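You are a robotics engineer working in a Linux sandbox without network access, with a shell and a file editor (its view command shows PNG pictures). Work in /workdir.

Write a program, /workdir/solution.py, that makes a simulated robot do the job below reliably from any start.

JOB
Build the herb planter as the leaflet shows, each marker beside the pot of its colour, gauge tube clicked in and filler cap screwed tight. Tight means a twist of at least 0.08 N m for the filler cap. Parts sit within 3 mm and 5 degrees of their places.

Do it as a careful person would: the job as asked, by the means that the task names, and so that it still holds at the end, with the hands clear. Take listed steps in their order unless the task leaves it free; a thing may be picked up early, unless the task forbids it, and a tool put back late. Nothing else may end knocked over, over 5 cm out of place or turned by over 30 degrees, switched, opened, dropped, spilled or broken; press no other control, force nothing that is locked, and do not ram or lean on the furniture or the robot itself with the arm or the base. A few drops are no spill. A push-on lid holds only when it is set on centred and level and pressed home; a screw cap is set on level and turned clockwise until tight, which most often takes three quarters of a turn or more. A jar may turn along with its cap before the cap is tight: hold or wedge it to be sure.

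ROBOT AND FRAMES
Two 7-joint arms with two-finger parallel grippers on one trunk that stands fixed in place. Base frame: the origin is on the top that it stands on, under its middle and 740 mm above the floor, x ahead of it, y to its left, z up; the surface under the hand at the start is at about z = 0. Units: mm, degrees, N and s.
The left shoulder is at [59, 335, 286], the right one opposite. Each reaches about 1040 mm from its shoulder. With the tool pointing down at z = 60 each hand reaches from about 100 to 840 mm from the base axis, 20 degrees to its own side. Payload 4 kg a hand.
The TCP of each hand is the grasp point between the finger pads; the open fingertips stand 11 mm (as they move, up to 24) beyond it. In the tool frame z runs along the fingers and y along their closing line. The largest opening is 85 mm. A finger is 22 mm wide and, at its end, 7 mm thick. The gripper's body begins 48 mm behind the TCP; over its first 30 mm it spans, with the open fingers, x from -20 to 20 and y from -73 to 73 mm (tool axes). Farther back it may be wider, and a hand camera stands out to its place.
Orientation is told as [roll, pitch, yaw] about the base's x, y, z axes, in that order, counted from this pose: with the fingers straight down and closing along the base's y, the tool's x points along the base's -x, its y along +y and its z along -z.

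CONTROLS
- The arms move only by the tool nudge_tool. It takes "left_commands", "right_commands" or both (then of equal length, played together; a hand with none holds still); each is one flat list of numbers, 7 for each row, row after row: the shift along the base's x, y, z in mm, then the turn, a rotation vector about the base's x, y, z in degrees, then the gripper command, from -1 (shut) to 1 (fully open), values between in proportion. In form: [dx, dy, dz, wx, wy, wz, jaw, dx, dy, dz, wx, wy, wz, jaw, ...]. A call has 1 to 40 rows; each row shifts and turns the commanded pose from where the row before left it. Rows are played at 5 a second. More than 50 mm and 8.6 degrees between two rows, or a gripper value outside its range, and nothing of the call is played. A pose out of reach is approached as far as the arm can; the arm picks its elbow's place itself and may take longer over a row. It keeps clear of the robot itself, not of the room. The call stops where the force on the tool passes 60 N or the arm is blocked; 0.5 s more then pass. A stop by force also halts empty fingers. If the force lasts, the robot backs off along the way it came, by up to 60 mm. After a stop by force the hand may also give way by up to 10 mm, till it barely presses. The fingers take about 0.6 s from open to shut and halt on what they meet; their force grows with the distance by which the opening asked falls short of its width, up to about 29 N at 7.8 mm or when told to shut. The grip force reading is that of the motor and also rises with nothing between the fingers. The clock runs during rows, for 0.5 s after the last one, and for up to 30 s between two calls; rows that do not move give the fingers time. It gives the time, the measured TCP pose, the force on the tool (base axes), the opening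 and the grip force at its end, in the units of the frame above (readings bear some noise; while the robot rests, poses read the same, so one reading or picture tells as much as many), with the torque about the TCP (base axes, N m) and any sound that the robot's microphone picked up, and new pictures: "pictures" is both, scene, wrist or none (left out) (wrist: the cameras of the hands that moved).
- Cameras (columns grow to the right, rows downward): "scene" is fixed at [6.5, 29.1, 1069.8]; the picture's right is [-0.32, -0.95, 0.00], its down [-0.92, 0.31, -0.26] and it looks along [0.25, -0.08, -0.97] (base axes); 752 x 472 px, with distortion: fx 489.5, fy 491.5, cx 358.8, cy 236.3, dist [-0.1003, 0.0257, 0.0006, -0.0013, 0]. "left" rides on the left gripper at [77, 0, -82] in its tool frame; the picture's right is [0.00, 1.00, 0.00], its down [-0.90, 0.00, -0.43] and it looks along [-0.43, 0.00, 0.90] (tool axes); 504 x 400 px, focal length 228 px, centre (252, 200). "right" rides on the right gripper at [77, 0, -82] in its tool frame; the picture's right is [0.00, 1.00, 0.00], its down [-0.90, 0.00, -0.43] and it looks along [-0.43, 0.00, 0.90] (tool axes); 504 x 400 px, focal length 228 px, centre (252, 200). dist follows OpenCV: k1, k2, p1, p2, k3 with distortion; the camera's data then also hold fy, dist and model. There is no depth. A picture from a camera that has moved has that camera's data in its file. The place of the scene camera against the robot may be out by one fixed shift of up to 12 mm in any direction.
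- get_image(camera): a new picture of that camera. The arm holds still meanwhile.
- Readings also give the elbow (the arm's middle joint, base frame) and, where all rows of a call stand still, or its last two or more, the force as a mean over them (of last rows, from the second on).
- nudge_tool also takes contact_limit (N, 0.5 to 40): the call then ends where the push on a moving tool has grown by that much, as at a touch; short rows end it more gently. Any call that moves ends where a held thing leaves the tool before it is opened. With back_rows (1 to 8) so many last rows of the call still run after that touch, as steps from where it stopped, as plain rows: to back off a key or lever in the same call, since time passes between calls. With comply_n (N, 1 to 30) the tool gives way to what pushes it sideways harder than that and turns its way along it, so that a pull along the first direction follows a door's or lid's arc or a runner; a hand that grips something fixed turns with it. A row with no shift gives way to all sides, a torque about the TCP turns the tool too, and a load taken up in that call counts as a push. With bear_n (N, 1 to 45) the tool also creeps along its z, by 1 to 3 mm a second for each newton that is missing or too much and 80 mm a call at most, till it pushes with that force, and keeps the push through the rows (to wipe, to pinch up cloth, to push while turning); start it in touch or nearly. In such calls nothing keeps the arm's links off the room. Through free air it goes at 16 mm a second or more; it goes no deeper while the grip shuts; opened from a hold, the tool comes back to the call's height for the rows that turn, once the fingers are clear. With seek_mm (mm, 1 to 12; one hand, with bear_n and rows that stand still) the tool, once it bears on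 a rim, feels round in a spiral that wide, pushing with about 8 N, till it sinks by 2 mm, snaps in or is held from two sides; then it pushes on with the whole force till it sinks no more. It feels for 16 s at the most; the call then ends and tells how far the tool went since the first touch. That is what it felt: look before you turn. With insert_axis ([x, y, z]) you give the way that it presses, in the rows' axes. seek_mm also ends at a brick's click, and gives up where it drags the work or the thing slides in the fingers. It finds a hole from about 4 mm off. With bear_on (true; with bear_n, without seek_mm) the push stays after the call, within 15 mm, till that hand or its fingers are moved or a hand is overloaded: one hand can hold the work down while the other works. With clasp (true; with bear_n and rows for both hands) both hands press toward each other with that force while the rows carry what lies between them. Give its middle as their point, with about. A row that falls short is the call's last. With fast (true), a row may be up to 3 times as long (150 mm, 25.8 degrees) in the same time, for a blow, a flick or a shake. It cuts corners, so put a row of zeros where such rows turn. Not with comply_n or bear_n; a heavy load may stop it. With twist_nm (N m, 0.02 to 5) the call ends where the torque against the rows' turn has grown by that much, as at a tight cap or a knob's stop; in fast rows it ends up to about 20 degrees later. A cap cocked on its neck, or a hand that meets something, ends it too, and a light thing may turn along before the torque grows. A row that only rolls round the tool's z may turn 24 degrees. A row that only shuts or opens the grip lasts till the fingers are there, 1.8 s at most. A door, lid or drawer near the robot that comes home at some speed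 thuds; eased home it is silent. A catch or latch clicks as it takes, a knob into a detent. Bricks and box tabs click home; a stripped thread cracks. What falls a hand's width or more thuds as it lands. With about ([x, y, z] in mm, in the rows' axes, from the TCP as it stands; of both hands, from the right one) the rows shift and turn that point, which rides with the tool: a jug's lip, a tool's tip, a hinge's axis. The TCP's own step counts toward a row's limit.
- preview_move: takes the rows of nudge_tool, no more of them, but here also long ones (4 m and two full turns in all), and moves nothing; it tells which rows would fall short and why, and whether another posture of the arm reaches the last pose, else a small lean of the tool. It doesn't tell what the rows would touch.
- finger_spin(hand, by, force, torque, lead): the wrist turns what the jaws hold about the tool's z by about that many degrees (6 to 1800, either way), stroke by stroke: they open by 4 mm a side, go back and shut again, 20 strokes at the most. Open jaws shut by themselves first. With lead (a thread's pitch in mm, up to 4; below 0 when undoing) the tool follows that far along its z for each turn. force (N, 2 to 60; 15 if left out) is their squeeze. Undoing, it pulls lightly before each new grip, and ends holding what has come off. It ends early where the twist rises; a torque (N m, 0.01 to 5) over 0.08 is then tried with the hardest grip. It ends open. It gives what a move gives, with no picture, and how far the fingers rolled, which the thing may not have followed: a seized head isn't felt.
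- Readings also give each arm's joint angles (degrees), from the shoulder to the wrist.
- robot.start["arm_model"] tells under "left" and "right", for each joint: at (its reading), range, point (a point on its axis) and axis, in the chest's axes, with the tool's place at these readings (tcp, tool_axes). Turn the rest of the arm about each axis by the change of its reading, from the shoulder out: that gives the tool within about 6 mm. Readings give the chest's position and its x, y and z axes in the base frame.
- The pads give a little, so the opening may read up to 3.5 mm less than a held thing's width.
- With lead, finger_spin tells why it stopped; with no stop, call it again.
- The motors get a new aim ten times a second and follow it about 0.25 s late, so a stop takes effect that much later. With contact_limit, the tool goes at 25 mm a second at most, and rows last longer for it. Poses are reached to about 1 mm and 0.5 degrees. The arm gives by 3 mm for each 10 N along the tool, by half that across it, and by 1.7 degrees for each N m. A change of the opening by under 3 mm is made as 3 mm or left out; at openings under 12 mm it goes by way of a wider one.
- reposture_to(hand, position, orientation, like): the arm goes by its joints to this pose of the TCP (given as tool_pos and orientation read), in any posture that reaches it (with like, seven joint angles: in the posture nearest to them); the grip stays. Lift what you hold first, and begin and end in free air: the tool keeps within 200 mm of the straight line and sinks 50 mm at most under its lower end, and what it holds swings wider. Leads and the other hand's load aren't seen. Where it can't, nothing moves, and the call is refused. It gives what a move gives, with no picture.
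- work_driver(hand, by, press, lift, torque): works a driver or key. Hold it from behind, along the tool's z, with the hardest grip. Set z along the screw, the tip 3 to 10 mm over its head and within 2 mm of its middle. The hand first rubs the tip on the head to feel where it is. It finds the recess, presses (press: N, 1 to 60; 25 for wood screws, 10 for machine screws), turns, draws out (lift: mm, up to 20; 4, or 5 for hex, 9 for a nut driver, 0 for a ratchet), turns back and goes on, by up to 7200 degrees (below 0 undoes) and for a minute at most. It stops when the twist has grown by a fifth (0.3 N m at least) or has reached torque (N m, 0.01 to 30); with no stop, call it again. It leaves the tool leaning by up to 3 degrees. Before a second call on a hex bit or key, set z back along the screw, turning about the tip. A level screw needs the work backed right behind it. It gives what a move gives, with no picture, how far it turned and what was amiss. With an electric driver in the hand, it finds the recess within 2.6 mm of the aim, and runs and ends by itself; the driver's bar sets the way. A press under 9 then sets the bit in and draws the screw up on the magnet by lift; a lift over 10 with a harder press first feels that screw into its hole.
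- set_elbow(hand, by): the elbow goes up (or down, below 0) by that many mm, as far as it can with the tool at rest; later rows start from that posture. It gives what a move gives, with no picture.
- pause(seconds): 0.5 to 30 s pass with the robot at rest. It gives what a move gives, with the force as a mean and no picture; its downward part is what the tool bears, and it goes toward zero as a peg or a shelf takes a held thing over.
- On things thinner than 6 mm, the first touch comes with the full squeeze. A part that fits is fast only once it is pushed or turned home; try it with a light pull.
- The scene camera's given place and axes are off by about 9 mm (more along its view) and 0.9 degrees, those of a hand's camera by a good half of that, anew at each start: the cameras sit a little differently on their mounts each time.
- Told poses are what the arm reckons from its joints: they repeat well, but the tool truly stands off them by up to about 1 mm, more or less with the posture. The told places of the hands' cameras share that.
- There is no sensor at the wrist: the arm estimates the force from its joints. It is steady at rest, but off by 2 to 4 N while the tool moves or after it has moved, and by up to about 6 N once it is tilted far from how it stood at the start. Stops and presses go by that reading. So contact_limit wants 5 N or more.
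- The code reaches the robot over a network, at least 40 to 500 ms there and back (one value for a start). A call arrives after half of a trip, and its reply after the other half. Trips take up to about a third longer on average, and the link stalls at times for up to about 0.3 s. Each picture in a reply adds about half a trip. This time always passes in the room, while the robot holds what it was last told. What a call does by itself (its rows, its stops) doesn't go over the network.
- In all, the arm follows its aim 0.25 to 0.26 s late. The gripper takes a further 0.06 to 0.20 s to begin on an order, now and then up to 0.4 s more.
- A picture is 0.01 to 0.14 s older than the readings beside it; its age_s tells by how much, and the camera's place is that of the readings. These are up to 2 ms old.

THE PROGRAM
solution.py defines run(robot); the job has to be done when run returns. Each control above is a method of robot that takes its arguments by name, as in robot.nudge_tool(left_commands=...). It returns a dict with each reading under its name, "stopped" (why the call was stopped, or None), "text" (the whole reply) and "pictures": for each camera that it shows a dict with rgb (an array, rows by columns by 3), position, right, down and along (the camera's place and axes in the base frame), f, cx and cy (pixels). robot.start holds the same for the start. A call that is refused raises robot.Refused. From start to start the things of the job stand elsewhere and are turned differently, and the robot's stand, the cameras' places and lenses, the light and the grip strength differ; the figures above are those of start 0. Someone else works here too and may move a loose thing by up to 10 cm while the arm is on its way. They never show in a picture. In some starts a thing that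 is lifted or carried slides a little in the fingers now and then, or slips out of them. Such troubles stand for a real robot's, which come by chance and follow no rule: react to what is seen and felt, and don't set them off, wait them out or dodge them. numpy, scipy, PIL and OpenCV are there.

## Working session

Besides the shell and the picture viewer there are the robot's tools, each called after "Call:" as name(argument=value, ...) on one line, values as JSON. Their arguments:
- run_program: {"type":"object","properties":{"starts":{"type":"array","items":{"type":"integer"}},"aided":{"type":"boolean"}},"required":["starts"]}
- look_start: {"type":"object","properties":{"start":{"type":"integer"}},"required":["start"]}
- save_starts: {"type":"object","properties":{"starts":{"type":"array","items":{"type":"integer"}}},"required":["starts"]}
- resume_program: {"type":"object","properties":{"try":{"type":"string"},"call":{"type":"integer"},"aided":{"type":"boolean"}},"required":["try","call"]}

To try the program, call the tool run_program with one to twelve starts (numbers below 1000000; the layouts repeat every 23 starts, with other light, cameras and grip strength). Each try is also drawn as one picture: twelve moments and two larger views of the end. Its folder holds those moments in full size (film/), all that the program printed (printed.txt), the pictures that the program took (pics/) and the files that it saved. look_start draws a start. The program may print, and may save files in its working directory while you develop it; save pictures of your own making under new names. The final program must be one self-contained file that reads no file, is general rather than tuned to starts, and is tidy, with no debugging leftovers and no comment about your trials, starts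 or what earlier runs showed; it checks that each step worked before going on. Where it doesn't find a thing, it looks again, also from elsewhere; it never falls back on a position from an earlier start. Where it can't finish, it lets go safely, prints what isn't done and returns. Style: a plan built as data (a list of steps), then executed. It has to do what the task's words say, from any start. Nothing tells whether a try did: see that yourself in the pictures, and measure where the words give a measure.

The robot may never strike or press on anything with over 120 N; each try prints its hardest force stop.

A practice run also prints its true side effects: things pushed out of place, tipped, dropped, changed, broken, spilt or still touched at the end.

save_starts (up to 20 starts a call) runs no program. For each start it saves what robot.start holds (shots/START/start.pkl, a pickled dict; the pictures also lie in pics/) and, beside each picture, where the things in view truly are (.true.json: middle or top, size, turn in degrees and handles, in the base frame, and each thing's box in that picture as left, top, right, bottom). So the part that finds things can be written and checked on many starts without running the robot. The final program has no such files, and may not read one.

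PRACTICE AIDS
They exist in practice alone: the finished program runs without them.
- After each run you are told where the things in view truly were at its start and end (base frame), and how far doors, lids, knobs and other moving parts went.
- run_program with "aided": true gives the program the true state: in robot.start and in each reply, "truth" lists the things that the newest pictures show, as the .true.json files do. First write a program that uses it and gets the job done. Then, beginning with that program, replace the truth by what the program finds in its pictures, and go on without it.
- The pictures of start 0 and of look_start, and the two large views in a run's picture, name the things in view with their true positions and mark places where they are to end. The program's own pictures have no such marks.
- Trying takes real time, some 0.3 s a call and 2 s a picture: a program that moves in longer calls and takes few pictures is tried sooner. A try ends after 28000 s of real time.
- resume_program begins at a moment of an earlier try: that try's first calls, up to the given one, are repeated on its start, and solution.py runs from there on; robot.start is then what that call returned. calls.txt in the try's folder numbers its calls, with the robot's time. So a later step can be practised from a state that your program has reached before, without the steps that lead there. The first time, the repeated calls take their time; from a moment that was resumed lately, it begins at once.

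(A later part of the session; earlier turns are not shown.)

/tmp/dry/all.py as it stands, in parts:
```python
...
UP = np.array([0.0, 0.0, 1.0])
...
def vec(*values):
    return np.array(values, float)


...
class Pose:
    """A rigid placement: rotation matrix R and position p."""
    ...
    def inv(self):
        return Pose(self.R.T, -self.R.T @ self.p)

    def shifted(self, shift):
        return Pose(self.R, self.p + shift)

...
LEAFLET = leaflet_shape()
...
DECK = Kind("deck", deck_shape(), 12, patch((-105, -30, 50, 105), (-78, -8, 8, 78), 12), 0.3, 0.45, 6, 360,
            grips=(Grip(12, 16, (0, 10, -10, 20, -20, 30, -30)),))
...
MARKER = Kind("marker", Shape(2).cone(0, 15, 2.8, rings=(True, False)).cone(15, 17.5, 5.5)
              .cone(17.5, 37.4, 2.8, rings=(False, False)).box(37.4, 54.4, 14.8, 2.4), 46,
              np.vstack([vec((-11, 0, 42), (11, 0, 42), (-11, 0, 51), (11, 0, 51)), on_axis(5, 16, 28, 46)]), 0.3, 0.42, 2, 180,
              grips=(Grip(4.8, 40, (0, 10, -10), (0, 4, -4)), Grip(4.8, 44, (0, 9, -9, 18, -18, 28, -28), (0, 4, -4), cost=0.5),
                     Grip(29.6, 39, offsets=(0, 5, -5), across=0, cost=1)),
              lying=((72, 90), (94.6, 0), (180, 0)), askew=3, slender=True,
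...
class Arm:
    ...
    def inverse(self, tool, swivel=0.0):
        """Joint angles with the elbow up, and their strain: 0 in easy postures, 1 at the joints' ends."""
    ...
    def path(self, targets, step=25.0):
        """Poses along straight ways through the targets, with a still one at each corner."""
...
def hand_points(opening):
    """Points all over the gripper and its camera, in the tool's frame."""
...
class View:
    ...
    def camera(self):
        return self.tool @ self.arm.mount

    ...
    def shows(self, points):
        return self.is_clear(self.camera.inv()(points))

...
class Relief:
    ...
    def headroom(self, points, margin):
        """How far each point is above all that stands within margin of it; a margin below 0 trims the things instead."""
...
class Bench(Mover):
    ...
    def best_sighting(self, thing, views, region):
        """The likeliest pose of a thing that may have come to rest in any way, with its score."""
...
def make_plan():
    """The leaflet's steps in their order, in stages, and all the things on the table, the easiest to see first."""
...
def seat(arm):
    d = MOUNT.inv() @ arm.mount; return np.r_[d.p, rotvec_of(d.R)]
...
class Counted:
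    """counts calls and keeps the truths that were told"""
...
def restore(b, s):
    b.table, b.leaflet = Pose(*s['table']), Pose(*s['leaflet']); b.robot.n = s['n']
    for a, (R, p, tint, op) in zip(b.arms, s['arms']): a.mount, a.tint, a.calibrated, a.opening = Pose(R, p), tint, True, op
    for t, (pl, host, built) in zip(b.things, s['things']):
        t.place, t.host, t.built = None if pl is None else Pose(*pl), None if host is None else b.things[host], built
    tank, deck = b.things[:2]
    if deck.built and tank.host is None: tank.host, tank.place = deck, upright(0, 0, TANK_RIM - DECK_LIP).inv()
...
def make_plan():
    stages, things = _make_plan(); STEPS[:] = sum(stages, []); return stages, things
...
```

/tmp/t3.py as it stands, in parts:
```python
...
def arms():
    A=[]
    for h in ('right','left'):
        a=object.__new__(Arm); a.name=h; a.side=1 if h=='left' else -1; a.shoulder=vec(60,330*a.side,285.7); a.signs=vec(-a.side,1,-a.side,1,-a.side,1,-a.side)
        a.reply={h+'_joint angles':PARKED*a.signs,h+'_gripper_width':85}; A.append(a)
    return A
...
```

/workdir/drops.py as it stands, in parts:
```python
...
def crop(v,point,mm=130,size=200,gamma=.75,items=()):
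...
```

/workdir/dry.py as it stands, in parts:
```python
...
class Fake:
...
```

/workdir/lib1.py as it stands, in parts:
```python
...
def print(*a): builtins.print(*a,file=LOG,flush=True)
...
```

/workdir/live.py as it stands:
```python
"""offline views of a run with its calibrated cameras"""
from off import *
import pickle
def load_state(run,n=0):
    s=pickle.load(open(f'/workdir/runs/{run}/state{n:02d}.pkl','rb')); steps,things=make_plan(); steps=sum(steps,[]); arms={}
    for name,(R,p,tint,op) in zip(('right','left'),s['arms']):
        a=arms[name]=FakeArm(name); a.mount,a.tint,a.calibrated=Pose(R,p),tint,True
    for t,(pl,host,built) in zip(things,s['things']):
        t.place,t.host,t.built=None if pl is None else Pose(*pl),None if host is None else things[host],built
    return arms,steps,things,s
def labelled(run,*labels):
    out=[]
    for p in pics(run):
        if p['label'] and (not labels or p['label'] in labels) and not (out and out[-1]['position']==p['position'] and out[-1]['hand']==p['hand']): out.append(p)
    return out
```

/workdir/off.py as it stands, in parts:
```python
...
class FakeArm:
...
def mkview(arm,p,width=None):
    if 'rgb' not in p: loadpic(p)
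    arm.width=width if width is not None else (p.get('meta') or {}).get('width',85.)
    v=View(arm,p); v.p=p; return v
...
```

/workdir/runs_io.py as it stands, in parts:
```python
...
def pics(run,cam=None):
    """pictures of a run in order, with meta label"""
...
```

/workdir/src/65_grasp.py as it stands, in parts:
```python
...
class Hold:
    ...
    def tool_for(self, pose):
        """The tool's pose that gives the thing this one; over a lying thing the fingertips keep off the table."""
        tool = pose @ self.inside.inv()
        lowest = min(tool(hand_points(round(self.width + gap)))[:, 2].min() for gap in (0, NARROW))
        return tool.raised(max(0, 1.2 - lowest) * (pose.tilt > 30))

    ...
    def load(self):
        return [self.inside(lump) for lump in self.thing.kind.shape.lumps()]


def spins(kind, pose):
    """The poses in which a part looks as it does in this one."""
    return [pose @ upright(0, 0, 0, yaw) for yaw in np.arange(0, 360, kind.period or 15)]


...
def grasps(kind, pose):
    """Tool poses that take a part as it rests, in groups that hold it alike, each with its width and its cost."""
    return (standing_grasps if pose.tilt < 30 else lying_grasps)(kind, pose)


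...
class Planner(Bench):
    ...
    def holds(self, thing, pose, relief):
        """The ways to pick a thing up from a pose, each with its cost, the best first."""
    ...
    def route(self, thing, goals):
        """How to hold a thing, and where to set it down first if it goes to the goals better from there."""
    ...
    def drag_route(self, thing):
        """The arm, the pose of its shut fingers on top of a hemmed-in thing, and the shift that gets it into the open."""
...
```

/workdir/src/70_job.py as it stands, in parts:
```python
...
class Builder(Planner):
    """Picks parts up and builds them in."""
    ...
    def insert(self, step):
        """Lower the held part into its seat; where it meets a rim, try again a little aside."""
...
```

```bash
cd /workdir && cat src/80_plan.py src/90_run.py src/dbg.py; cat /tmp/t7.py; cat dry.py
```

```text
# ---------------------------------------------------------------- the job

@dataclass
class Step:
    part: Thing
    host: Thing
    seat: Pose                  # where the part ends, in the host's frame
    slack: float = 3.0          # how far above its seat the part may come to rest when it is lowered
    finish: str = ""
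    placed: bool = False

    @property
    def goal(self):
        return self.host.pose @ self.seat


def make_plan():
    """The leaflet's steps in their order, in stages, and all the things on the table, the easiest to see first."""
    tank, deck = Thing(TANK, "pale"), Thing(DECK, "pale")
    inside = [Step(Thing(WICK, "felt"), tank, upright(*at, TANK_FLOOR), 8) for at in POT_HOLES.values()]
    inside += [Step(Thing(FLOAT, "red"), tank, upright(*GAUGE_HOLE, TANK_FLOOR), 8)]
    cover = [Step(deck, tank, upright(0, 0, TANK_RIM - DECK_LIP))]
    on_top = [Step(Thing(CAP, "blue"), deck, upright(*FILLER_NECK, DECK_TOP), 8, "screw"),
              Step(Thing(TUBE, "pale"), deck, upright(*GAUGE_HOLE, DECK_TOP - 6.5), 5, "click")]
    on_top += [Step(Thing(POT, colour), deck, upright(*at, DECK_TOP - 27.8), 6) for colour, at in POT_HOLES.items()]
    on_top += [Step(Thing(DOME, "pale"), deck, upright(*at, DECK_TOP + 12), 3.5) for at in POT_HOLES.values()]
    on_top += [Step(Thing(MARKER, colour), deck, upright(*at, DECK_TOP - 15), 6) for colour, at in MARKER_HOLES.items()]
    things = [tank, Thing(FLOAT_RACK, "wood"), Thing(MARKER_RACK, "wood")] + [step.part for step in inside + cover + on_top]
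    order = [TANK, DECK, FLOAT_RACK, MARKER_RACK, POT, CAP, FLOAT, DOME, TUBE, MARKER, WICK]
    return [inside, cover, on_top], sorted(things, key=lambda thing: order.index(thing.kind))


def run(robot):
    stages, things = make_plan()
    builder = Builder(robot, things)
    try:
        builder.survey()
        for steps in stages:
            for _, alike in itertools.groupby(steps, lambda step: step.part.kind):
                builder.carry_out_all(alike)
            if len(steps) > 1:
                builder.inspect(steps)
    except (Trouble, robot.Refused) as trouble:
        print(f"Giving up: {trouble}.")
    try:
        if builder.table:
            builder.leave()
    except (Trouble, robot.Refused) as trouble:
        print(f"The hands could not be parked: {trouble}.")
    undone = [str(step.part) for steps in stages for step in steps if not step.part.built]
    print(f"Not done: {', '.join(undone)}." if undone else "The planter is built.")


import builtins, json, time, traceback, pickle
LOG = open('log.txt', 'w')
np.set_printoptions(precision=1, suppress=True, linewidth=200, legacy='1.25')
def log(*a): builtins.print(*a, file=LOG, flush=True)
META = open('meta.jsonl', 'w')
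JOINTS = open('joints.jsonl', 'w')
def mark(arm, label):
    p = arm.picture()
    META.write(json.dumps(dict(label=label, hand=arm.name, pos=[float(x) for x in p['position']], width=arm.width, t=arm.reply['t'], seat=seat(arm).tolist(), n=arm.robot.n, truth=arm.robot.truth if label.startswith('drop') else None), default=lambda o: np.asarray(o).tolist()) + '\n'); META.flush()
def seat(arm):
    d = MOUNT.inv() @ arm.mount; return np.r_[d.p, rotvec_of(d.R)]
def six(a, b):
    """pose b in the frame of a"""
    d = a.inv() @ b; return np.r_[d.p, rotvec_of(d.R)]
SNAPS = [0]
T0, WATCHDOG = time.time(), 3000
def snap(label, views, items, k=2, blockers=()):
    for v in views:
        im = np.clip(255 * (v.rgb / 255.) ** .7, 0, 255).astype(np.uint8)
        im = cv2.resize(im, None, fx=k, fy=k, interpolation=cv2.INTER_CUBIC)
        for i, (shape, pose) in enumerate(items):
            P, n = seen_outline(shape, pose, v, blockers); P = P[P[:, 2] > 20]; P = P[v.is_clear(P)]
            for p in v.pixels(P):
                cv2.circle(im, tuple(np.int32(((p + .5) * k - .5) * 8)), 3 * k, (255, 0, 0) if i == 0 else (0, 255, 255), -1, cv2.LINE_AA, 3)
        SNAPS[0] += 1
        cv2.imwrite('ov%03d_%s.jpg' % (SNAPS[0], label.replace(' ', '')), im[:, :, ::-1], [1, 88])
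class Counted:
    """counts calls and keeps the truths that were told"""
    def __init__(s, robot): s.r = robot; s.n = 0; s.start = robot.start; s.Refused = robot.Refused; s.t = robot.start['t']; s.truth = []; s.sounds = []
    def __getattr__(s, name):
        f = getattr(s.r, name)
        def call(**k):
            s.n += 1
            if s.n > 1300 or time.time() - T0 > WATCHDOG: log('WATCHDOG', s.n, time.time() - T0); raise SystemExit
            r = f(**k); s.t = r.get('t', s.t)
            if r.get('truth'): s.truth = r['truth']
            if 'right_elbow' in r: JOINTS.write(json.dumps([s.n, name, s.t] + [[float(x) for x in r[h + '_' + w]] for h in ('right', 'left') for w in ('joint angles', 'elbow')]) + '\n'); JOINTS.flush()
            odd = [l for l in r.get('text', '').split('\n') if not l.startswith(('left_', 'right_', 'chest', 't:', 'truth', 'right joints', 'left joints', 'taken', 'head pan')) and l.strip()]
            if odd: log('      [%d %s t=%.0f] %s' % (s.n, name, s.t, ' | '.join(odd).replace("the force on the tool changed by as much as was asked; the commanded pose now lies on the row's line, as far along as the tool got", 'TOUCH')[:230]))
            return r
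        return call
def told_truth(robot, near, frame=Pose()):
    for t in robot.truth:
        if np.hypot(*(vec(*t['centre'])[:2] - near[:2])) < 25: log('      truth', t['name'], frame.inv()(t['centre']), round(wrap(t['yaw'] - frame.yaw)), t.get('tilt'))
def inject(b, hold): pass
import sys; sys.path.insert(0,'/workdir')
from drops import *
run='017_start4'
s=pickle.load(open(f'/workdir/runs/{run}/state00.pkl','rb')); steps,things=make_plan(); arms={}
for name,(R,p,tint,op) in zip(('right','left'),s['arms']):
    a=arms[name]=FakeArm(name); a.mount,a.tint,a.calibrated=Pose(R,p),tint,True
for t,(pl,host,built) in zip(things,s['things']): t.place=None if pl is None else Pose(*pl)
m=[t for t in things if t.kind is MARKER and t.colour=='yellow'][0]; rack=things[3]
print(m.pose.p,m.pose(MARKER.pivot),m.pose.R)
P=pics(run); out=[]
for p in P:
    v=mkview(arms[p['hand']],dict(p),85); l=v.camera.inv()(m.pose(UP*27))
    if l[2]>50 and l[2]<420 and v.shows(m.pose(UP*27)[None])[0]: out.append((l[2],crop(v,m.pose(UP*27),120,360,items=[(MARKER.shape,m.pose),(rack.kind.shape,rack.pose)])))
out=[o for _,o in sorted(out,key=lambda o:o[0])][:8]; print(len(out)); out=(out*8)[:8]
cv2.imwrite('/workdir/v/a.png',np.vstack([np.hstack(out[:4]),np.hstack(out[4:])])[:,:,::-1])
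"""kinematic dry run: python3 dry.py RUN STATE  (no pictures; vision is taken as right)"""
import sys,os,pickle,time,glob,subprocess
os.makedirs('/tmp/dry',exist_ok=True); os.chdir('/tmp/dry')
src="".join(open(f).read() for f in sorted(glob.glob("/workdir/src/[1-9]*.py"))+["/workdir/src/dbg.py","/workdir/src/"+os.environ.get("X","x_run.py")])
open('/tmp/dry/all.py','w').write(src) if not os.path.exists('/tmp/dry/all.py') or open('/tmp/dry/all.py').read()!=src else 0
exec(compile(src,'/tmp/dry/all.py','exec'))
snap=mark=told_truth=lambda *a,**k:None
class Fake:
    class Refused(Exception): pass
    def __init__(s):
        s.start={'t':0.}; s.t=0.; s.pose={}; s.w={'left':85.,'right':85.}; s.b=None; s.spun=0; s.worst=0
        s.kin={}
        for h in ('left','right'):
            a=object.__new__(Arm); a.side=1 if h=='left' else -1; a.shoulder=vec(60,330*a.side,285.7); a.signs=vec(-a.side,1,-a.side,1,-a.side,1,-a.side)
            s.kin[h]=a; s.pose[h]=a.forward(PARKED)[2]
        s.start=s.reply()
    def reply(s,stopped=None):
        r={'t':s.t,'stopped':stopped,'text':'left_ click','pictures':{},'heard':'snap'*int(s.t%3<1)}
        for h,p in s.pose.items():
            q,st=s.kin[h].inverse(p); s.worst=max(s.worst,st)
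            r.update({h+'_tool_pos':p.p.copy(),h+'_orientation':Rotation.from_matrix(p.R@TOOL_DOWN).as_euler('xyz',degrees=True),h+'_gripper_width':s.w[h],h+'_grip_force':29,h+'_joint angles':q*s.kin[h].signs,h+'_ft_force':np.zeros(3),h+'_ft_torque':vec(0,0,0.5*(s.spun>=540 and s.w[h]<45))})
        return r
    def nudge_tool(s,left_commands=None,right_commands=None,**k):
        h='left' if left_commands else 'right'; rows=np.reshape(left_commands or right_commands,(-1,7)); assert 1<=len(rows)<=40
        stopped=None
        for r in rows:
            assert np.linalg.norm(r[:3])<=50 and np.linalg.norm(r[3:6])<=8.6 and abs(r[6])<=1,r
            if 'twist_nm' in k:
                s.spun-=r[5]
                if s.spun>540: stopped='torque'; break
            if 'contact_limit' in k and s.floor is not None and s.pose[h].p[2]+r[2]<s.floor: s.pose[h]=Pose(s.pose[h].R,(*s.pose[h].p[:2],s.floor)); stopped='touch'; break
            s.pose[h]=Pose(turn(r[3:6])@s.pose[h].R,s.pose[h].p+r[:3]); s.t+=.2
        s.w[h]=max((rows[-1][6]+1)*42.5,s.width if rows[-1][6]<-.99 else 0); s.t+=.9
        return s.reply(stopped)
    def reposture_to(s,hand,position,orientation,like):
        q0=s.kin[hand].inverse(s.pose[hand])[0]
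        s.pose[hand]=Pose(Rotation.from_euler('xyz',orientation,degrees=True).as_matrix()@TOOL_DOWN,position)
        s.t+=1.5+np.abs(s.kin[hand].inverse(s.pose[hand])[0]-q0).max()/19
        return s.reply()
    def pause(s,seconds): s.t+=seconds; return s.reply()
class FV:
    def __init__(s,arm): s.arm=arm; s.tool=arm.told()
    def without(s,*a): return s
    def shows(s,p): return np.ones(np.shape(p)[:-1],bool)
refine=lambda shape,pose,*a,**k:(pose,.7)
edge_share=judge=lambda *a,**k:.7
Bench.look=lambda self,arm:FV(arm)
Bench.gather=lambda self,*a,**k:[]
def _locate(self,thing,views,near):
    if thing.place is None: thing.place=self.fallen
    return True
Bench.locate=_locate
Bench.best_sighting=lambda self,thing,views,region:(.7,thing.place or self.fallen)
_pick=Builder.grasp
def pick(self,hold): self.robot.r.width=hold.width; self.robot.r.floor=None; return _pick(self,hold)
Builder.grasp=pick
_feel=Arm.feel
def feel(self,target,force,step=3.): self.robot.r.floor=target.p[2]+6 if force==TOUCH else None; return _feel(self,target,force,step)
Arm.feel=feel
if __name__=='__main__':
  for arg in sys.argv[1:]:
    run_,_,n=arg.partition(':'); RESUME,LAST=(run_,int(n or 0)),99
    LOG=open('/tmp/dry/%s.txt'%run_,'w'); f=Fake(); t0=time.time(); run(f)
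    L=open('/tmp/dry/%s.txt'%run_).read().split('\n')
    cost=[l.split()[-1][:3] for l in L if 'direct cost' in l]
    print(run_,'%.0fs'%(time.time()-t0),'sim %.0f'%f.t,'strain %.1f'%f.worst,L[-2][:60],' '.join(cost))
    for i,l in enumerate(L):
        if 'TROUBLE' in l or 'stand aside' in l: print('    ',[x for x in L[:i] if x.startswith('STEP')][-1].split('call')[0],l.strip())
```

```bash
cd /workdir && cat drops.py | head -60; ls shots shots/4 shots/4/* | head -60; timeout 100 python3 /tmp/t7.py
```

```text
"""the dropped-part data of run 020"""
from live import *
import json
def drop_list():
    return [(f.split('/')[-2],int(f[-6:-4])) for f in sorted(glob.glob('/workdir/runs/020_*/drop*.pkl'))]
_P={}
def load_drop(run,n,with_views=True):
    s=pickle.load(open(f'/workdir/runs/{run}/drop{n:02d}.pkl','rb')); steps,things=make_plan(); arms={}
    for name,(R,p,tint,op) in zip(('right','left'),s['arms']):
        a=arms[name]=FakeArm(name); a.mount,a.tint,a.calibrated=Pose(R,p),tint,True
    for t,(pl,host,built) in zip(things,s['things']): t.place=None if pl is None else Pose(*pl)
    b=object.__new__(Builder); b.things=things; b.table=Pose(*s['table']); b.leaflet=Pose(*s['leaflet']); b.ghosts=[]; b.hold=None; b.failures=[]
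    thing=things[s['index']]
    meta=[m for m in map(json.loads,open(f'/workdir/runs/{run}/meta.jsonl')) if m['label']=='drop%02d'%n]
    if run not in _P: _P[run]=pics(run)
    views=[]
    for m in meta if with_views else []:
        p=dict([p for p in _P[run] if p['hand']==m['hand'] and np.abs(np.array(m['pos'])-p['position']).max()<0.06][-1]); views.append(mkview(arms[m['hand']],p,m['width']))
    T=[t for m in meta for t in m['truth'] or [] if t['name'].split()[-1]==thing.kind.name.split()[-1] and (thing.colour not in POT_HOLES or thing.colour in t['name'])]
    others=[t.pose(t.kind.pivot) for t in things if t.kind is thing.kind and t.place is not None and t.colour==thing.colour]
    T=[t for t in T if all(np.hypot(*(vec(*t['centre'])-o)[:2])>12 for o in others)]
    T=sorted(T,key=lambda t:np.hypot(*(vec(*t['centre'])-s['spot'])[:2]))
    return b,thing,views,s['spot'],(T[0] if T else None)
def crop(v,point,mm=130,size=200,gamma=.75,items=()):
    local=v.camera.inv()(point); k=size/(mm*v.focal/max(local[2],50)); c=v.pixels(local)
    im=np.clip(255*(v.rgb/255.)**gamma,0,255).astype(np.uint8)
    M=np.array([[k,0,size/2-k*c[0]],[0,k,size/2-k*c[1]]]); im=cv2.warpAffine(im,M,(size,size),flags=cv2.INTER_CUBIC)
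    for shape,pose in items:
        P,_=seen_outline(shape,pose,v); 
        for p in v.pixels(P[P[:,2]>20])*k+M[:,2]:
            if abs(p).max()<2000: cv2.circle(im,tuple(np.int32(p*8)),7,(255,0,0),-1,cv2.LINE_AA,3)
    return im
def label(im,text): return cv2.putText(im.copy(),text,(3,12),0,.42,(255,255,0),1)
shots/4/start.pkl

shots:
0
1
10
11
12
13
14
15
16
17
18
19
2
20
21
22
23
24
25
3
4
5
6
7
8
9

shots/4:
pics
start.pkl

shots/4/pics:
000_left.json
000_left.png
000_left.true.json
000_right.json
000_right.png
000_right.true.json
000_scene.json
000_scene.png
000_scene.true.json
[491.09   6.3    3.43] [532.37  20.79  17.64] [[-0.29  0.33  0.9 ]
 [-0.1  -0.94  0.32]
 [ 0.95  0.    0.31]]
8
```

View /workdir/v/a.png

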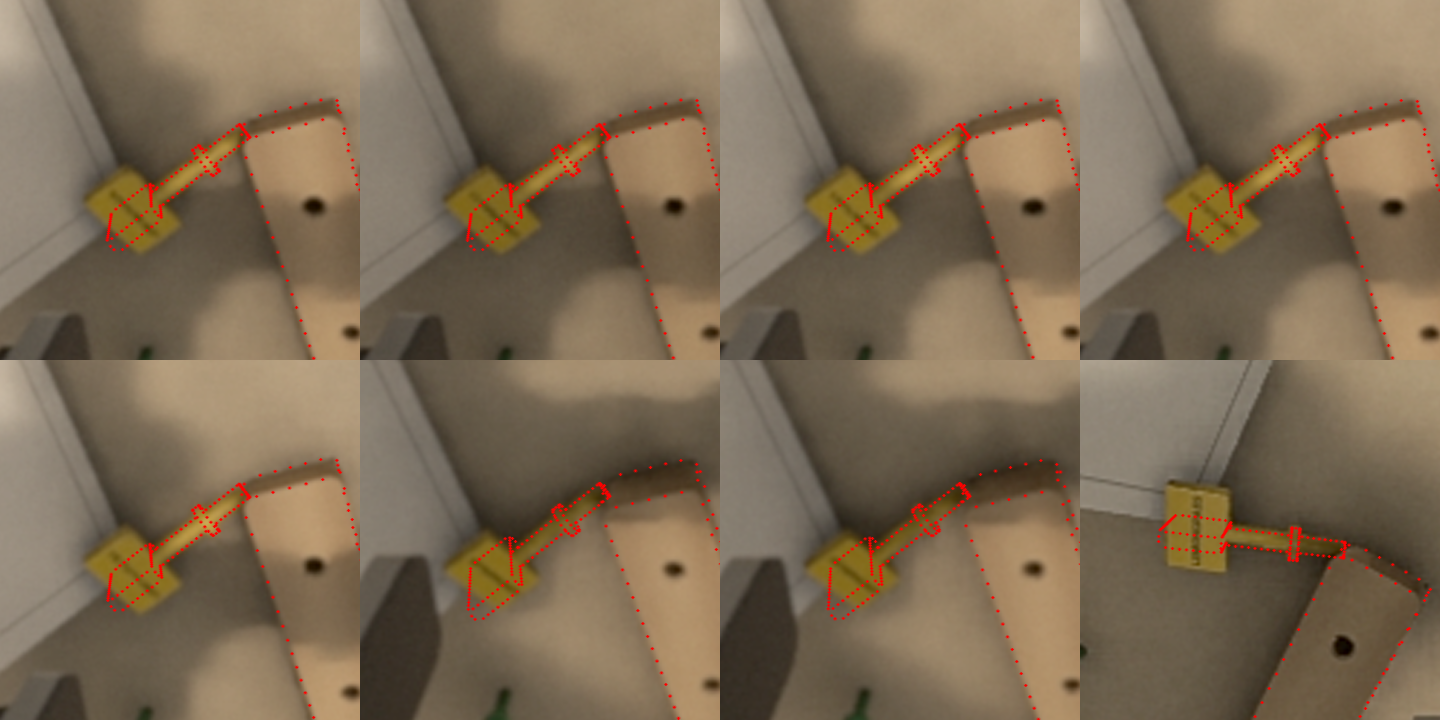

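```bash
cd /workdir && python3 - <<'E'
import json,glob
for f in glob.glob('shots/4/pics/*.true.json'):
    d=json.load(open(f))
    d=d if isinstance(d,list) else d.get('things',d)
    for t in d:
        if 'marker' in t['name'] or 'leaf' in t['name'] or 'stand' in t['name']: print(f[-20:],t)
E
cat > /tmp/t8.py <<'E'
import sys; sys.path.insert(0,'/workdir')
from drops import *
run='017_start4'
s=pickle.load(open(f'/workdir/runs/{run}/state00.pkl','rb')); steps,things=make_plan(); arms={}
for name,(R,p,tint,op) in zip(('right','left'),s['arms']):
    a=arms[name]=FakeArm(name); a.mount,a.tint,a.calibrated=Pose(R,p),tint,True
for t,(pl,host,built) in zip(things,s['things']): t.place=None if pl is None else Pose(*pl)
m=[t for t in things if t.kind is MARKER and t.colour=='yellow'][0]; rack=things[3]
b=object.__new__(Builder); b.things=things; b.table=Pose(*s['table']); b.leaflet=Pose(*s['leaflet']); b.ghosts=[]; b.hold=None; b.failures=[]
print('leaflet',b.leaflet.p,b.leaflet.R, b.leaflet(vec(0,212,0)), b.leaflet(vec(0,-212,0)))
P=pics(run); out=[]
for p in P:
    v=mkview(arms[p['hand']],dict(p),85); l=v.camera.inv()(m.pose(UP*27))
    if l[2]>50 and l[2]<420 and v.shows(m.pose(UP*27)[None])[0]: out.append((l[2],v))
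out=sorted(out,key=lambda o:o[0]); print([(round(d),v.camera.p.round()) for d,v in out])
views=[];
for d,v in out:
    if all(np.linalg.norm(v.camera.p-w.camera.p)>30 for w in views): views.append(v)
views=views[:5]
sc,pose=b.best_sighting(m,views,(m.pose(UP*27),60))
for s_,p in b.seen[:5]: print('%.2f'%s_,p.p,p(MARKER.pivot),p.tilt,p.R[2])
pickle.dump((pose.R,pose.p),open('/tmp/m4.pkl','wb'))
out=[crop(v,m.pose(UP*27),120,360,items=[(MARKER.shape,pose),(LEAFLET,b.leaflet)]) for v in views]; out=(out*8)[:8]
cv2.imwrite('/workdir/v/a.png',np.vstack([np.hstack(out[:4]),np.hstack(out[4:])])[:,:,::-1])
E
timeout 200 python3 /tmp/t8.py
```

```text
/000_scene.true.json {'name': 'green marker', 'centre': [560.0, 88.0, 28.0], 'size': [30.0, 11.0, 55.0], 'yaw': -126.0, 'tilt': 0, 'foot_top_z': [0.0, 55.0], 'box': [321, 177, 329, 187]}
/000_scene.true.json {'name': 'purple marker', 'centre': [538.0, 157.0, 28.0], 'size': [30.0, 11.0, 55.0], 'yaw': -133.0, 'tilt': 0, 'foot_top_z': [0.0, 55.0], 'box': [301, 185, 309, 195]}
/000_scene.true.json {'name': 'yellow marker', 'centre': [517.0, 14.0, 10.0], 'size': [30.0, 11.0, 55.0], 'yaw': -78.0, 'tilt': 74, 'foot_top_z': [-7.0, 28.0], 'box': [341, 185, 351, 200]}
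/000_right.true.json {'name': 'green marker', 'centre': [560.0, 88.0, 28.0], 'size': [30.0, 11.0, 55.0], 'yaw': -126.0, 'tilt': 0, 'foot_top_z': [0.0, 55.0], 'box': [368, 203, 391, 224]}
/000_right.true.json {'name': 'purple marker', 'centre': [538.0, 157.0, 28.0], 'size': [30.0, 11.0, 55.0], 'yaw': -133.0, 'tilt': 0, 'foot_top_z': [0.0, 55.0], 'box': [407, 193, 435, 213]}
/000_right.true.json {'name': 'yellow marker', 'centre': [517.0, 14.0, 10.0], 'size': [30.0, 11.0, 55.0], 'yaw': -78.0, 'tilt': 74, 'foot_top_z': [-7.0, 28.0], 'box': [329, 171, 347, 203]}
s/000_left.true.json {'name': 'green marker', 'centre': [560.0, 88.0, 28.0], 'size': [30.0, 11.0, 55.0], 'yaw': -126.0, 'tilt': 0, 'foot_top_z': [0.0, 55.0], 'box': [97, 175, 128, 196]}
s/000_left.true.json {'name': 'purple marker', 'centre': [538.0, 157.0, 28.0], 'size': [30.0, 11.0, 55.0], 'yaw': -133.0, 'tilt': 0, 'foot_top_z': [0.0, 55.0], 'box': [144, 162, 169, 183]}
s/000_left.true.json {'name': 'yellow marker', 'centre': [517.0, 14.0, 10.0], 'size': [30.0, 11.0, 55.0], 'yaw': -78.0, 'tilt': 74, 'foot_top_z': [-7.0, 28.0], 'box': [59, 135, 86, 172]}
leaflet [ 537.7  -190.19    0.  ] [[ 0.87 -0.05  0.5 ]
 [ 0.04  1.    0.02]
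 [-0.5   0.    0.87]] [527.75  21.57   0.  ] [ 547.66 -401.96   -0.  ]
[(197, array([454., -58., 189.])), (197, array([454., -58., 189.])), (197, array([455., -61., 188.])), (197, array([455., -60., 189.])), (198, array([454., -59., 189.])), (218, array([ 438., -106.,  189.])), (219, array([ 439., -105.,  190.])), (219, array([455., -58., 230.])), (220, array([456., -59., 230.])), (220, array([455., -61., 230.])), (250, array([ 476., -184.,  198.])), (253, array([456., -60., 300.])), (255, array([455., -60., 301.])), (255, array([454., -58., 301.])), (275, array([262., -68., 321.])), (279, array([ 294., -148.,  314.])), (285, array([259., -66., 330.])), (285, array([419., -67., 330.])), (287, array([422.,  53., 321.])), (294, array([418.,  54., 328.])), (294, array([258.,  54., 329.])), (344, array([432., 291., 354.])), (350, array([ 417., -183.,  320.])), (360, array([ 419., -186.,  330.])), (362, array([ 212., -178.,  290.])), (390, array([ 418., -306.,  330.])), (408, array([ 366., -135.,  393.])), (410, array([ 259., -272.,  318.]))]Traceback (most recent call last):
  File "/tmp/t8.py", line 20, in <module>
    sc,pose=b.best_sighting(m,views,(m.pose(UP*27),60))
            ~~~~~~~~~~~~~~~^^^^^^^^^^^^^^^^^^^^^^^^^^^^
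  File "/workdir/src/60_bench.py", line 180, in best_sighting
    log("   sighted", thing, len(views), ' | '.join('%.2f %s %.0f %.0f' % (s, p(kind.pivot), p.yaw, p.tilt) for s, p in self.seen[:3]))  #dbg
    ^^^
NameError: name 'log' is not defined
```

View /workdir/v/a.png

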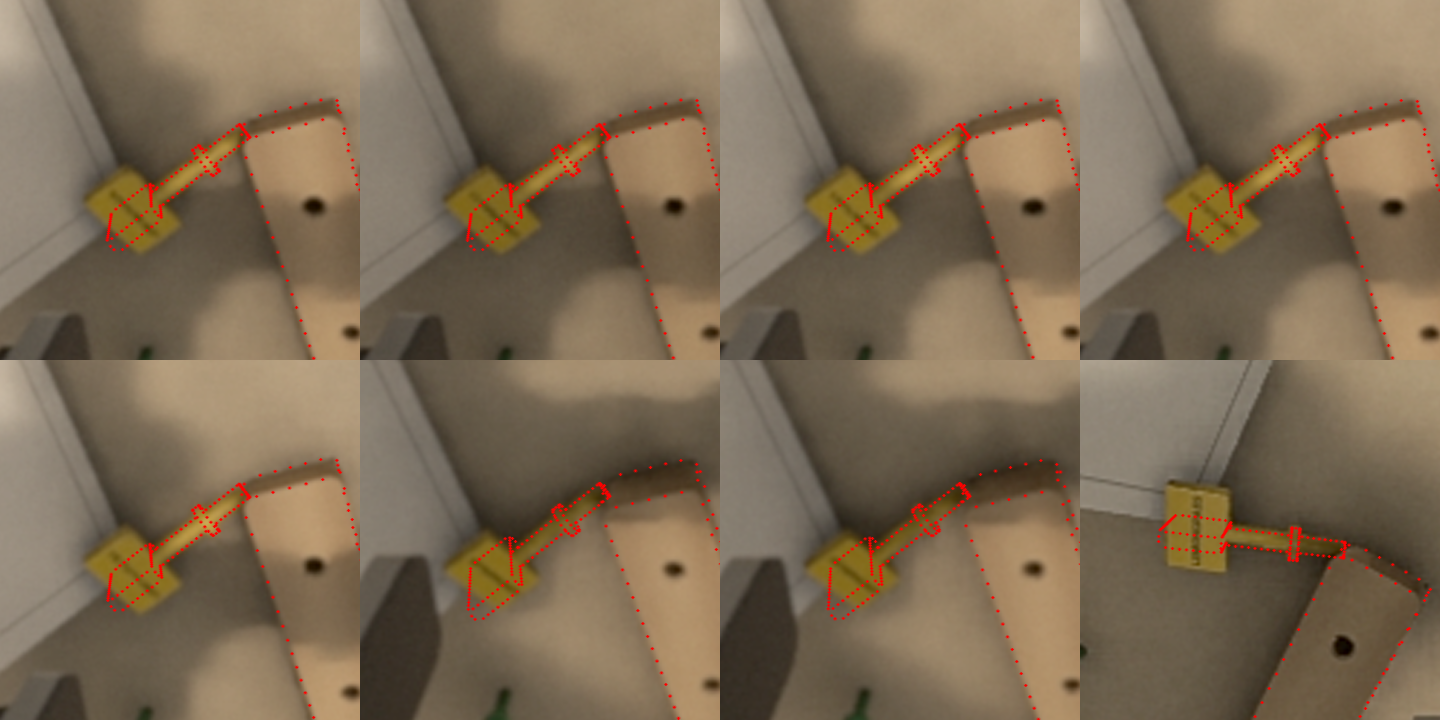

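```bash
cd /workdir && cat live.py; sed -i 's/^run=.017_start4./import live; live.log=lambda *a:None\nrun="017_start4"/' /tmp/t8.py; timeout 200 python3 /tmp/t8.py | tail -8
```

```text
"""offline views of a run with its calibrated cameras"""
from off import *
import pickle
def load_state(run,n=0):
    s=pickle.load(open(f'/workdir/runs/{run}/state{n:02d}.pkl','rb')); steps,things=make_plan(); steps=sum(steps,[]); arms={}
    for name,(R,p,tint,op) in zip(('right','left'),s['arms']):
        a=arms[name]=FakeArm(name); a.mount,a.tint,a.calibrated=Pose(R,p),tint,True
    for t,(pl,host,built) in zip(things,s['things']):
        t.place,t.host,t.built=None if pl is None else Pose(*pl),None if host is None else things[host],built
    return arms,steps,things,s
def labelled(run,*labels):
    out=[]
    for p in pics(run):
        if p['label'] and (not labels or p['label'] in labels) and not (out and out[-1]['position']==p['position'] and out[-1]['hand']==p['hand']): out.append(p)
    return out
leaflet [ 537.7  -190.19    0.  ] [[ 0.87 -0.05  0.5 ]
 [ 0.04  1.    0.02]
 [-0.5   0.    0.87]] [527.75  21.57   0.  ] [ 547.66 -401.96   -0.  ]
[(197, array([454., -58., 189.])), (197, array([454., -58., 189.])), (197, array([455., -61., 188.])), (197, array([455., -60., 189.])), (198, array([454., -59., 189.])), (218, array([ 438., -106.,  189.])), (219, array([ 439., -105.,  190.])), (219, array([455., -58., 230.])), (220, array([456., -59., 230.])), (220, array([455., -61., 230.])), (250, array([ 476., -184.,  198.])), (253, array([456., -60., 300.])), (255, array([455., -60., 301.])), (255, array([454., -58., 301.])), (275, array([262., -68., 321.])), (279, array([ 294., -148.,  314.])), (285, array([259., -66., 330.])), (285, array([419., -67., 330.])), (287, array([422.,  53.,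 321.])), (294, array([418.,  54., 328.])), (294, array([258.,  54., 329.])), (344, array([432., 291., 354.])), (350, array([ 417., -183.,  320.])), (360, array([ 419., -186.,  330.])), (362, array([ 212., -178.,  290.])), (390, array([ 418., -306.,  330.])), (408, array([ 366., -135.,  393.])), (410, array([ 259., -272.,  318.]))]Traceback (most recent call last):
  File "/tmp/t8.py", line 21, in <module>
    sc,pose=b.best_sighting(m,views,(m.pose(UP*27),60))
            ~~~~~~~~~~~~~~~^^^^^^^^^^^^^^^^^^^^^^^^^^^^
  File "/workdir/src/60_bench.py", line 180, in best_sighting
    log("   sighted", thing, len(views), ' | '.join('%.2f %s %.0f %.0f' % (s, p(kind.pivot), p.yaw, p.tilt) for s, p in self.seen[:3]))  #dbg
    ^^^
NameError: name 'log' is not defined
```

View /workdir/v/a.png

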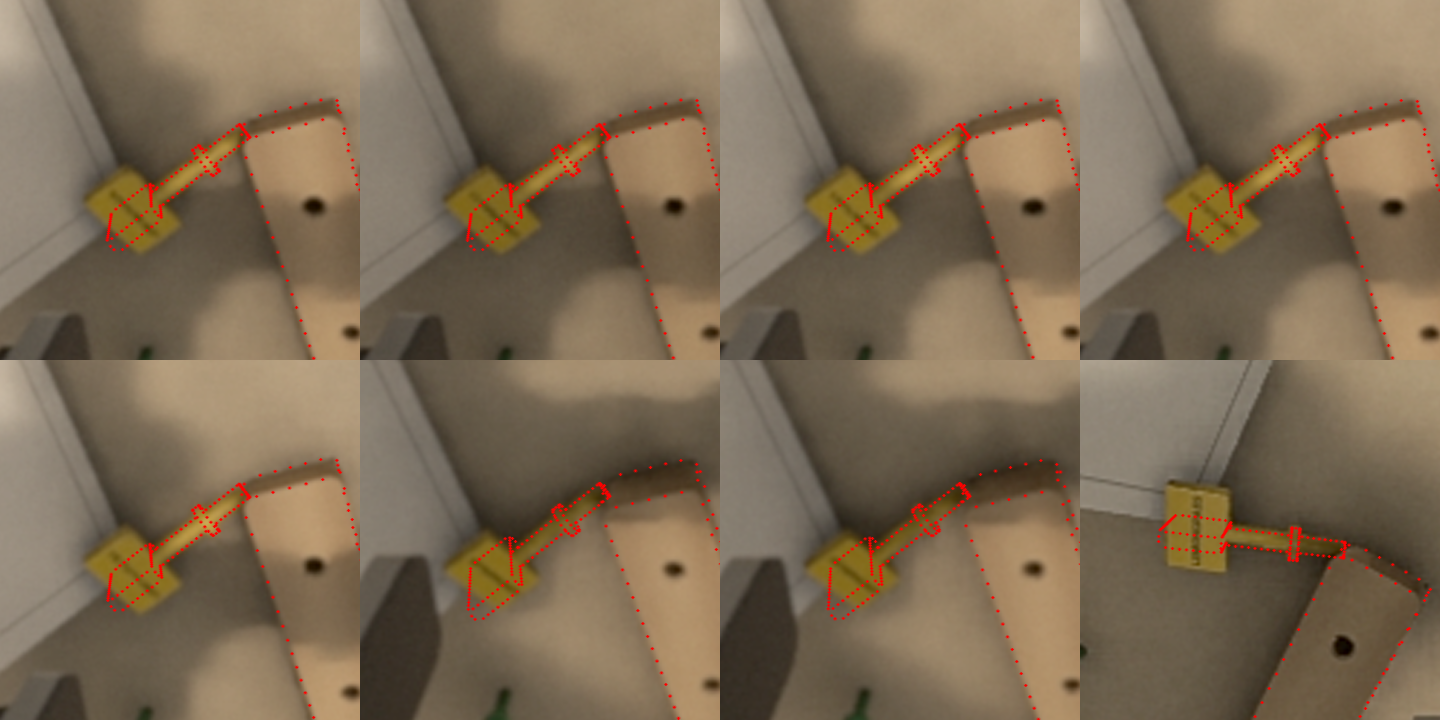

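```bash
cd /workdir && sed -i 's/^import live; live.log=lambda \*a:None/import builtins; builtins.log=lambda *a:None/' /tmp/t8.py; timeout 200 python3 /tmp/t8.py | tail -6 | cut -c1-200
```

```text
[(197, array([454., -58., 189.])), (197, array([454., -58., 189.])), (197, array([455., -61., 188.])), (197, array([455., -60., 189.])), (198, array([454., -59., 189.])), (218, array([ 438., -106.,  1
0.50 [490.85   6.65   3.46] [532.82  19.49  17.22] 72.59225581439736 [ 0.37 -0.88  0.3 ]
0.50 [490.93   6.99   3.08] [533.25  19.61  15.96] 73.7345613610401 [-0.29  0.91  0.28]
0.50 [490.87   6.7    3.75] [533.18  19.63  16.32] 74.13455976565825 [ 0.33 -0.9   0.27]
0.50 [490.85   6.7    3.98] [533.37  19.66  15.82] 75.08651983527737 [-0.29  0.92  0.26]
0.39 [492.79   8.89  -1.72] [531.41  17.94  21.57] 59.5743396324274 [0.63 0.58 0.51]
```

View /workdir/v/a.png

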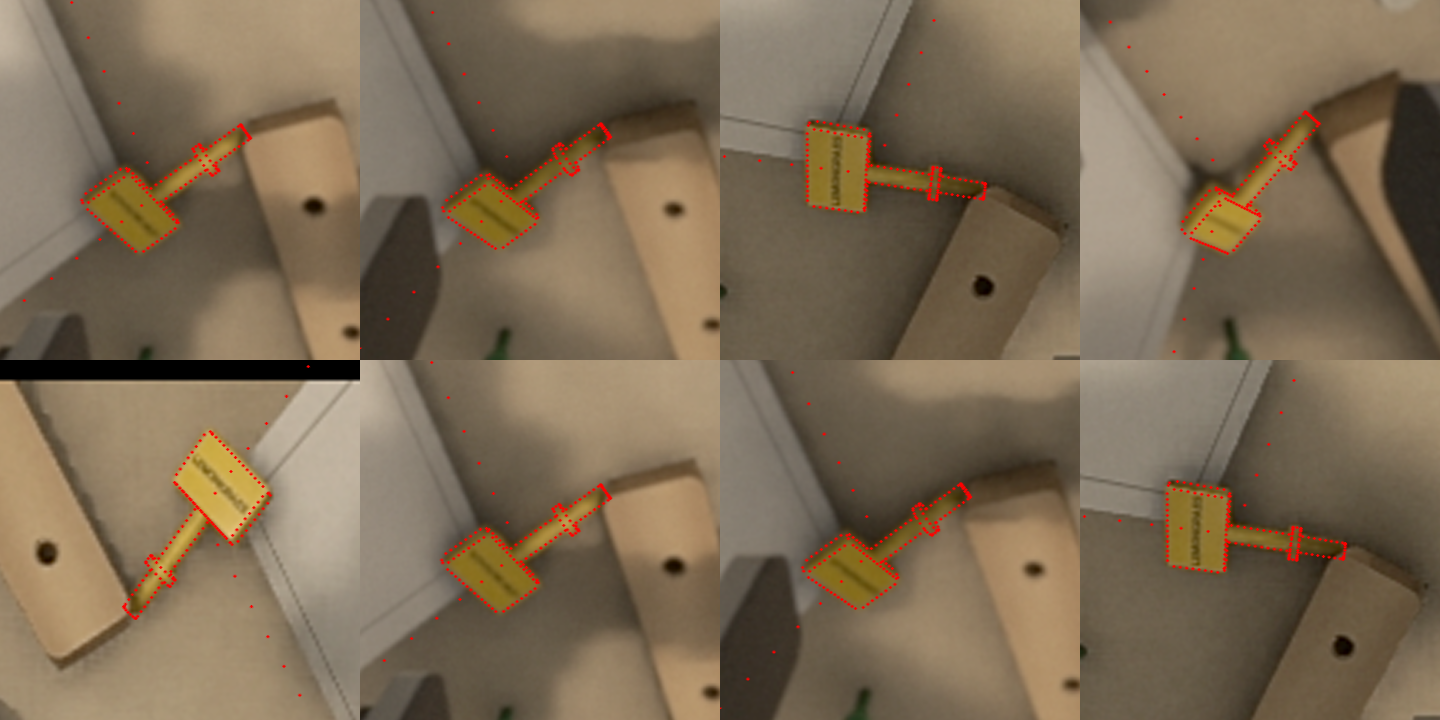

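```bash
cd /workdir && cat /tmp/t5.py | head -40; cat > /tmp/t9.py <<'E'
import sys; sys.path.insert(0,'/workdir'); sys.argv=sys.argv[:1]
from dry import *
import dry
f=Fake(); robot=Counted(f); stages,things=make_plan(); b=Builder(robot,things)
restore(b,pickle.load(open('/workdir/runs/017_start4/state00.pkl','rb')))
m=[t for t in things if t.kind is MARKER and t.colour=='yellow'][0]
steps=sum(stages,[])
for s in steps:
    if s.part.kind is not MARKER:
        if s.part.kind is DECK: s.part.place=s.goal; s.host.host,s.host.place=s.part,s.seat.inv()
        else: s.part.host,s.part.place=s.host,s.seat
m.place=Pose(*pickle.load(open('/tmp/m4.pkl','rb')))
step=[s for s in steps if s.part is m][0]
for dx in (0,10):
    b.leaflet=b.leaflet.shifted(vec(dx,0,0))
    relief=b.relief(m); H=b.holds(m,m.pose,relief)
    print(dx,[(round(c,1),h.arm.name,h.width,round(180-h.tool_for(m.pose).tilt)) for c,h in H[:8]])
    try: 
        h,rest=b.route(m,spins(MARKER,step.goal)); print(h.width,rest and (rest.p,rest.tilt))
    except Trouble as e: print(e)
    try: a,t,s=b.drag_route(m); print('drag',a.name,t.p,s)
    except Trouble as e: print(e)
E
timeout 300 python3 /tmp/t9.py
```

```text
import sys; sys.path.insert(0,'/workdir')
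exec(open('/tmp/t3.py').read().split("for k,((run")[0])
def chain(b,thing,line):
    kind=thing.kind; t0=time.process_time()
    stages,_=make_plan(); step=[s for s in sum(stages,[]) if s.part.kind is kind and s.part.colour==thing.colour][0]
    tank,deck=b.things[:2]
    if step.host.kind is DECK: deck.place=tank.pose@upright(0,0,53)
    goals=spins(kind,(deck if step.host.kind is DECK else tank).pose@step.seat)
    for it in range(5):
        try: hold,rest=b.route(thing,goals)
        except Hemmed as e:
            try: arm,tool,shift=b.drag_route(thing); line+=' DRAG'; thing.place=thing.pose.shifted(shift); continue
            except Trouble as e: line+=' STUCK'; break
        line+=' -%s%.0f/w%.0f-> %s'%(hold.arm.name[0],180-hold.tool_for(thing.pose).tilt,hold.width,'goal' if rest is None else '%.0f'%rest.tilt)
        if rest is None: break
        thing.place=rest
    print(line,'%.0fs'%(time.process_time()-t0),flush=True)
cases=[]
for (run,n),seen in sorted(out.items()):
    if seen and Pose(*seen[0][1:]).tilt>30: cases.append((run,n,Pose(*seen[0][1:])))
for run,st,col,xy,yaw,tilt in [('101',9,'purple',(145.2,-34.5),24,123),('103',8,'green',(344,84),176,72.5),('103',9,'purple',(168,-74),8,72.5),('104',8,'green',(223.7,-47.9),142,72.5),('104',8,'green',(248.2,-77.4),117,72.5)]:
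    cases.append(('021_start'+run,(st,col),POT.resting(yaw,tilt).shifted((*xy,0))))
for k,(run,n,pose) in enumerate(cases):
    if k%2!=int(sys.argv[1]): continue
    if isinstance(n,int): b,thing,_,spot,T=load_drop(run,n,False)
    else:
        s=pickle.load(open(f'/workdir/runs/{run}/state{n[0]:02d}.pkl','rb')); _,things=make_plan()
        for t,(pl,host,built) in zip(things,s['things']): t.place,t.host,t.built=None if pl is None else Pose(*pl),None if host is None else things[host],built
        b=object.__new__(Builder); b.things=things; b.table=Pose(*s['table']); b.leaflet=Pose(*s['leaflet']); b.ghosts=[]; b.hold=None; b.failures=[]
        thing=[t for t in things if t.kind is POT and t.colour==n[1]][0]
    if sys.argv[2:] and thing.kind.name not in sys.argv[2:]: continue
    b.arms=arms(); thing.place=pose
    chain(b,thing,'%s %s:%s %.0f'%(thing.kind.name[-6:],run[-3:],n,pose.tilt))
0 []
the fingers have no room round the yellow marker
the yellow marker is out of the fingers' reach
10 []
the fingers have no room round the yellow marker
drag left [528.3   3.1  48.9] [ -0. -40.   0.]
```

```bash
cd /workdir && cat >> /tmp/t9.py <<'E'
b.leaflet=b.leaflet.shifted(vec(-10,0,0)); relief=b.relief(m)
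for tools,width,cost in grasps(MARKER,m.pose):
    t=tools[0]; hand=np.vstack([hand_points(round(width)),hand_points(round(width+9))])
    fingers,body=t(hand[hand[:,2]>-35]),t(hand[hand[:,2]<=-35])
    print(width,'%.1f'%cost,t.R[:,2].round(2),t.p.round(),[round(a.inverse(t)[1],1) for a in b.arms],'f %.0f b %.0f'%(relief.headroom(fingers,0).min(),relief.headroom(body,6).min()))
E
timeout 300 python3 /tmp/t9.py | tail -n +7 | head -70
```

```text
5.6 1.2 [ 0.6  0.2 -0.8] [484.   4.  27.] [1.4, 0.4] f -19 b 50
5.6 1.3 [ 0.7  0.2 -0.6] [482.   4.  25.] [1.6, 0.7] f -19 b 44
5.6 1.4 [ 0.8  0.2 -0.5] [480.   3.  23.] [1.8, 0.9] f -19 b 30
5.6 1.4 [ 0.8  0.2 -0.5] [480.   3.  23.] [1.8, 0.7] f -19 b -76
5.6 1.3 [ 0.7  0.2 -0.6] [482.   4.  25.] [1.8, 0.6] f -19 b -46
5.6 1.2 [ 0.6  0.2 -0.8] [484.   4.  27.] [1.7, 0.4] f -19 b -16
11 2.1 [-0.5 -0.1 -0.9] [513.  13.  28.] [1.0, 0] f -8 b -186
11 2.0 [-0.3 -0.1 -0.9] [511.  13.  28.] [0.0, 0] f -11 b -148
11 2.0 [-0.2 -0.1 -1. ] [508.  12.  27.] [0, 0] f -15 b -101
11 2.0 [ 0.  0. -1.] [505.  11.  26.] [0, 0] f -19 b -67
11 2.0 [ 0.2  0.1 -1. ] [503.  10.  27.] [0.1, 0] f -12 b -23
11 2.0 [ 0.3  0.1 -0.9] [500.   9.  28.] [0.8, 0.0] f -12 b 25
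11 2.1 [ 0.5  0.1 -0.9] [498.   9.  28.] [1.1, 0.1] f -12 b 43
11 2.2 [ 0.6  0.2 -0.8] [496.   8.  27.] [1.4, 0.4] f -7 b 42
11 2.3 [ 0.7  0.2 -0.6] [494.   7.  25.] [1.6, 0.7] f -9 b 43
11 2.4 [ 0.8  0.2 -0.5] [492.   7.  23.] [1.8, 0.9] f -11 b 30
11 2.4 [ 0.8  0.2 -0.5] [492.   7.  23.] [1.8, 0.7] f -11 b -71
11 2.3 [ 0.7  0.2 -0.6] [494.   7.  25.] [1.8, 0.6] f -9 b -39
11 2.2 [ 0.6  0.2 -0.8] [496.   8.  27.] [1.7, 0.4] f -7 b -6
11 2.1 [ 0.5  0.1 -0.9] [498.   9.  28.] [1.1, 0.1] f -12 b 41
11 2.0 [ 0.3  0.1 -0.9] [500.   9.  28.] [0.8, 0.0] f -12 b 50
11 2.0 [ 0.2  0.1 -1. ] [503.  10.  27.] [0.6, 0] f -12 b 54
11 2.0 [ 0.  0. -1.] [505.  11.  26.] [0.6, 0] f -19 b 44
11 2.0 [-0.2 -0.1 -1. ] [508.  12.  27.] [0.6, 0.2] f -15 b 21
11 2.0 [-0.3 -0.1 -0.9] [511.  13.  28.] [0.7, 0.4] f -11 b -12
11 2.1 [-0.5 -0.1 -0.9] [513.  13.  28.] [1.0, 0.5] f -8 b -61
54.4 2.9 [ 0.4 -0.2 -0.9] [511.  17.  31.] [0, 2.2] f -26 b 20
54.4 2.9 [ 0.3 -0.1 -0.9] [512.  15.  30.] [0, 0.7] f -29 b 9
54.4 2.9 [ 0.3  0.1 -0.9] [512.  13.  29.] [0.6, 0.6] f -32 b -3
54.4 2.9 [ 0.2  0.2 -0.9] [513.  11.  30.] [0.9, 0.6] f -32 b -5
54.4 2.9 [ 0.2  0.4 -0.9] [513.   9.  31.] [0.7, 0.6] f -32 b -17
54.4 2.9 [ 0.2  0.4 -0.9] [513.   9.  31.] [0.7, 0] f -32 b -26
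54.4 2.9 [ 0.2  0.2 -0.9] [513.  11.  30.] [0.9, 0] f -32 b -5
54.4 2.9 [ 0.3  0.1 -0.9] [512.  13.  29.] [0.6, 0] f -32 b -3
54.4 2.9 [ 0.3 -0.1 -0.9] [512.  15.  30.] [0.6, 0.8] f -29 b 9
54.4 2.9 [ 0.4 -0.2 -0.9] [511.  17.  31.] [0.6, 2.2] f -26 b 20
```

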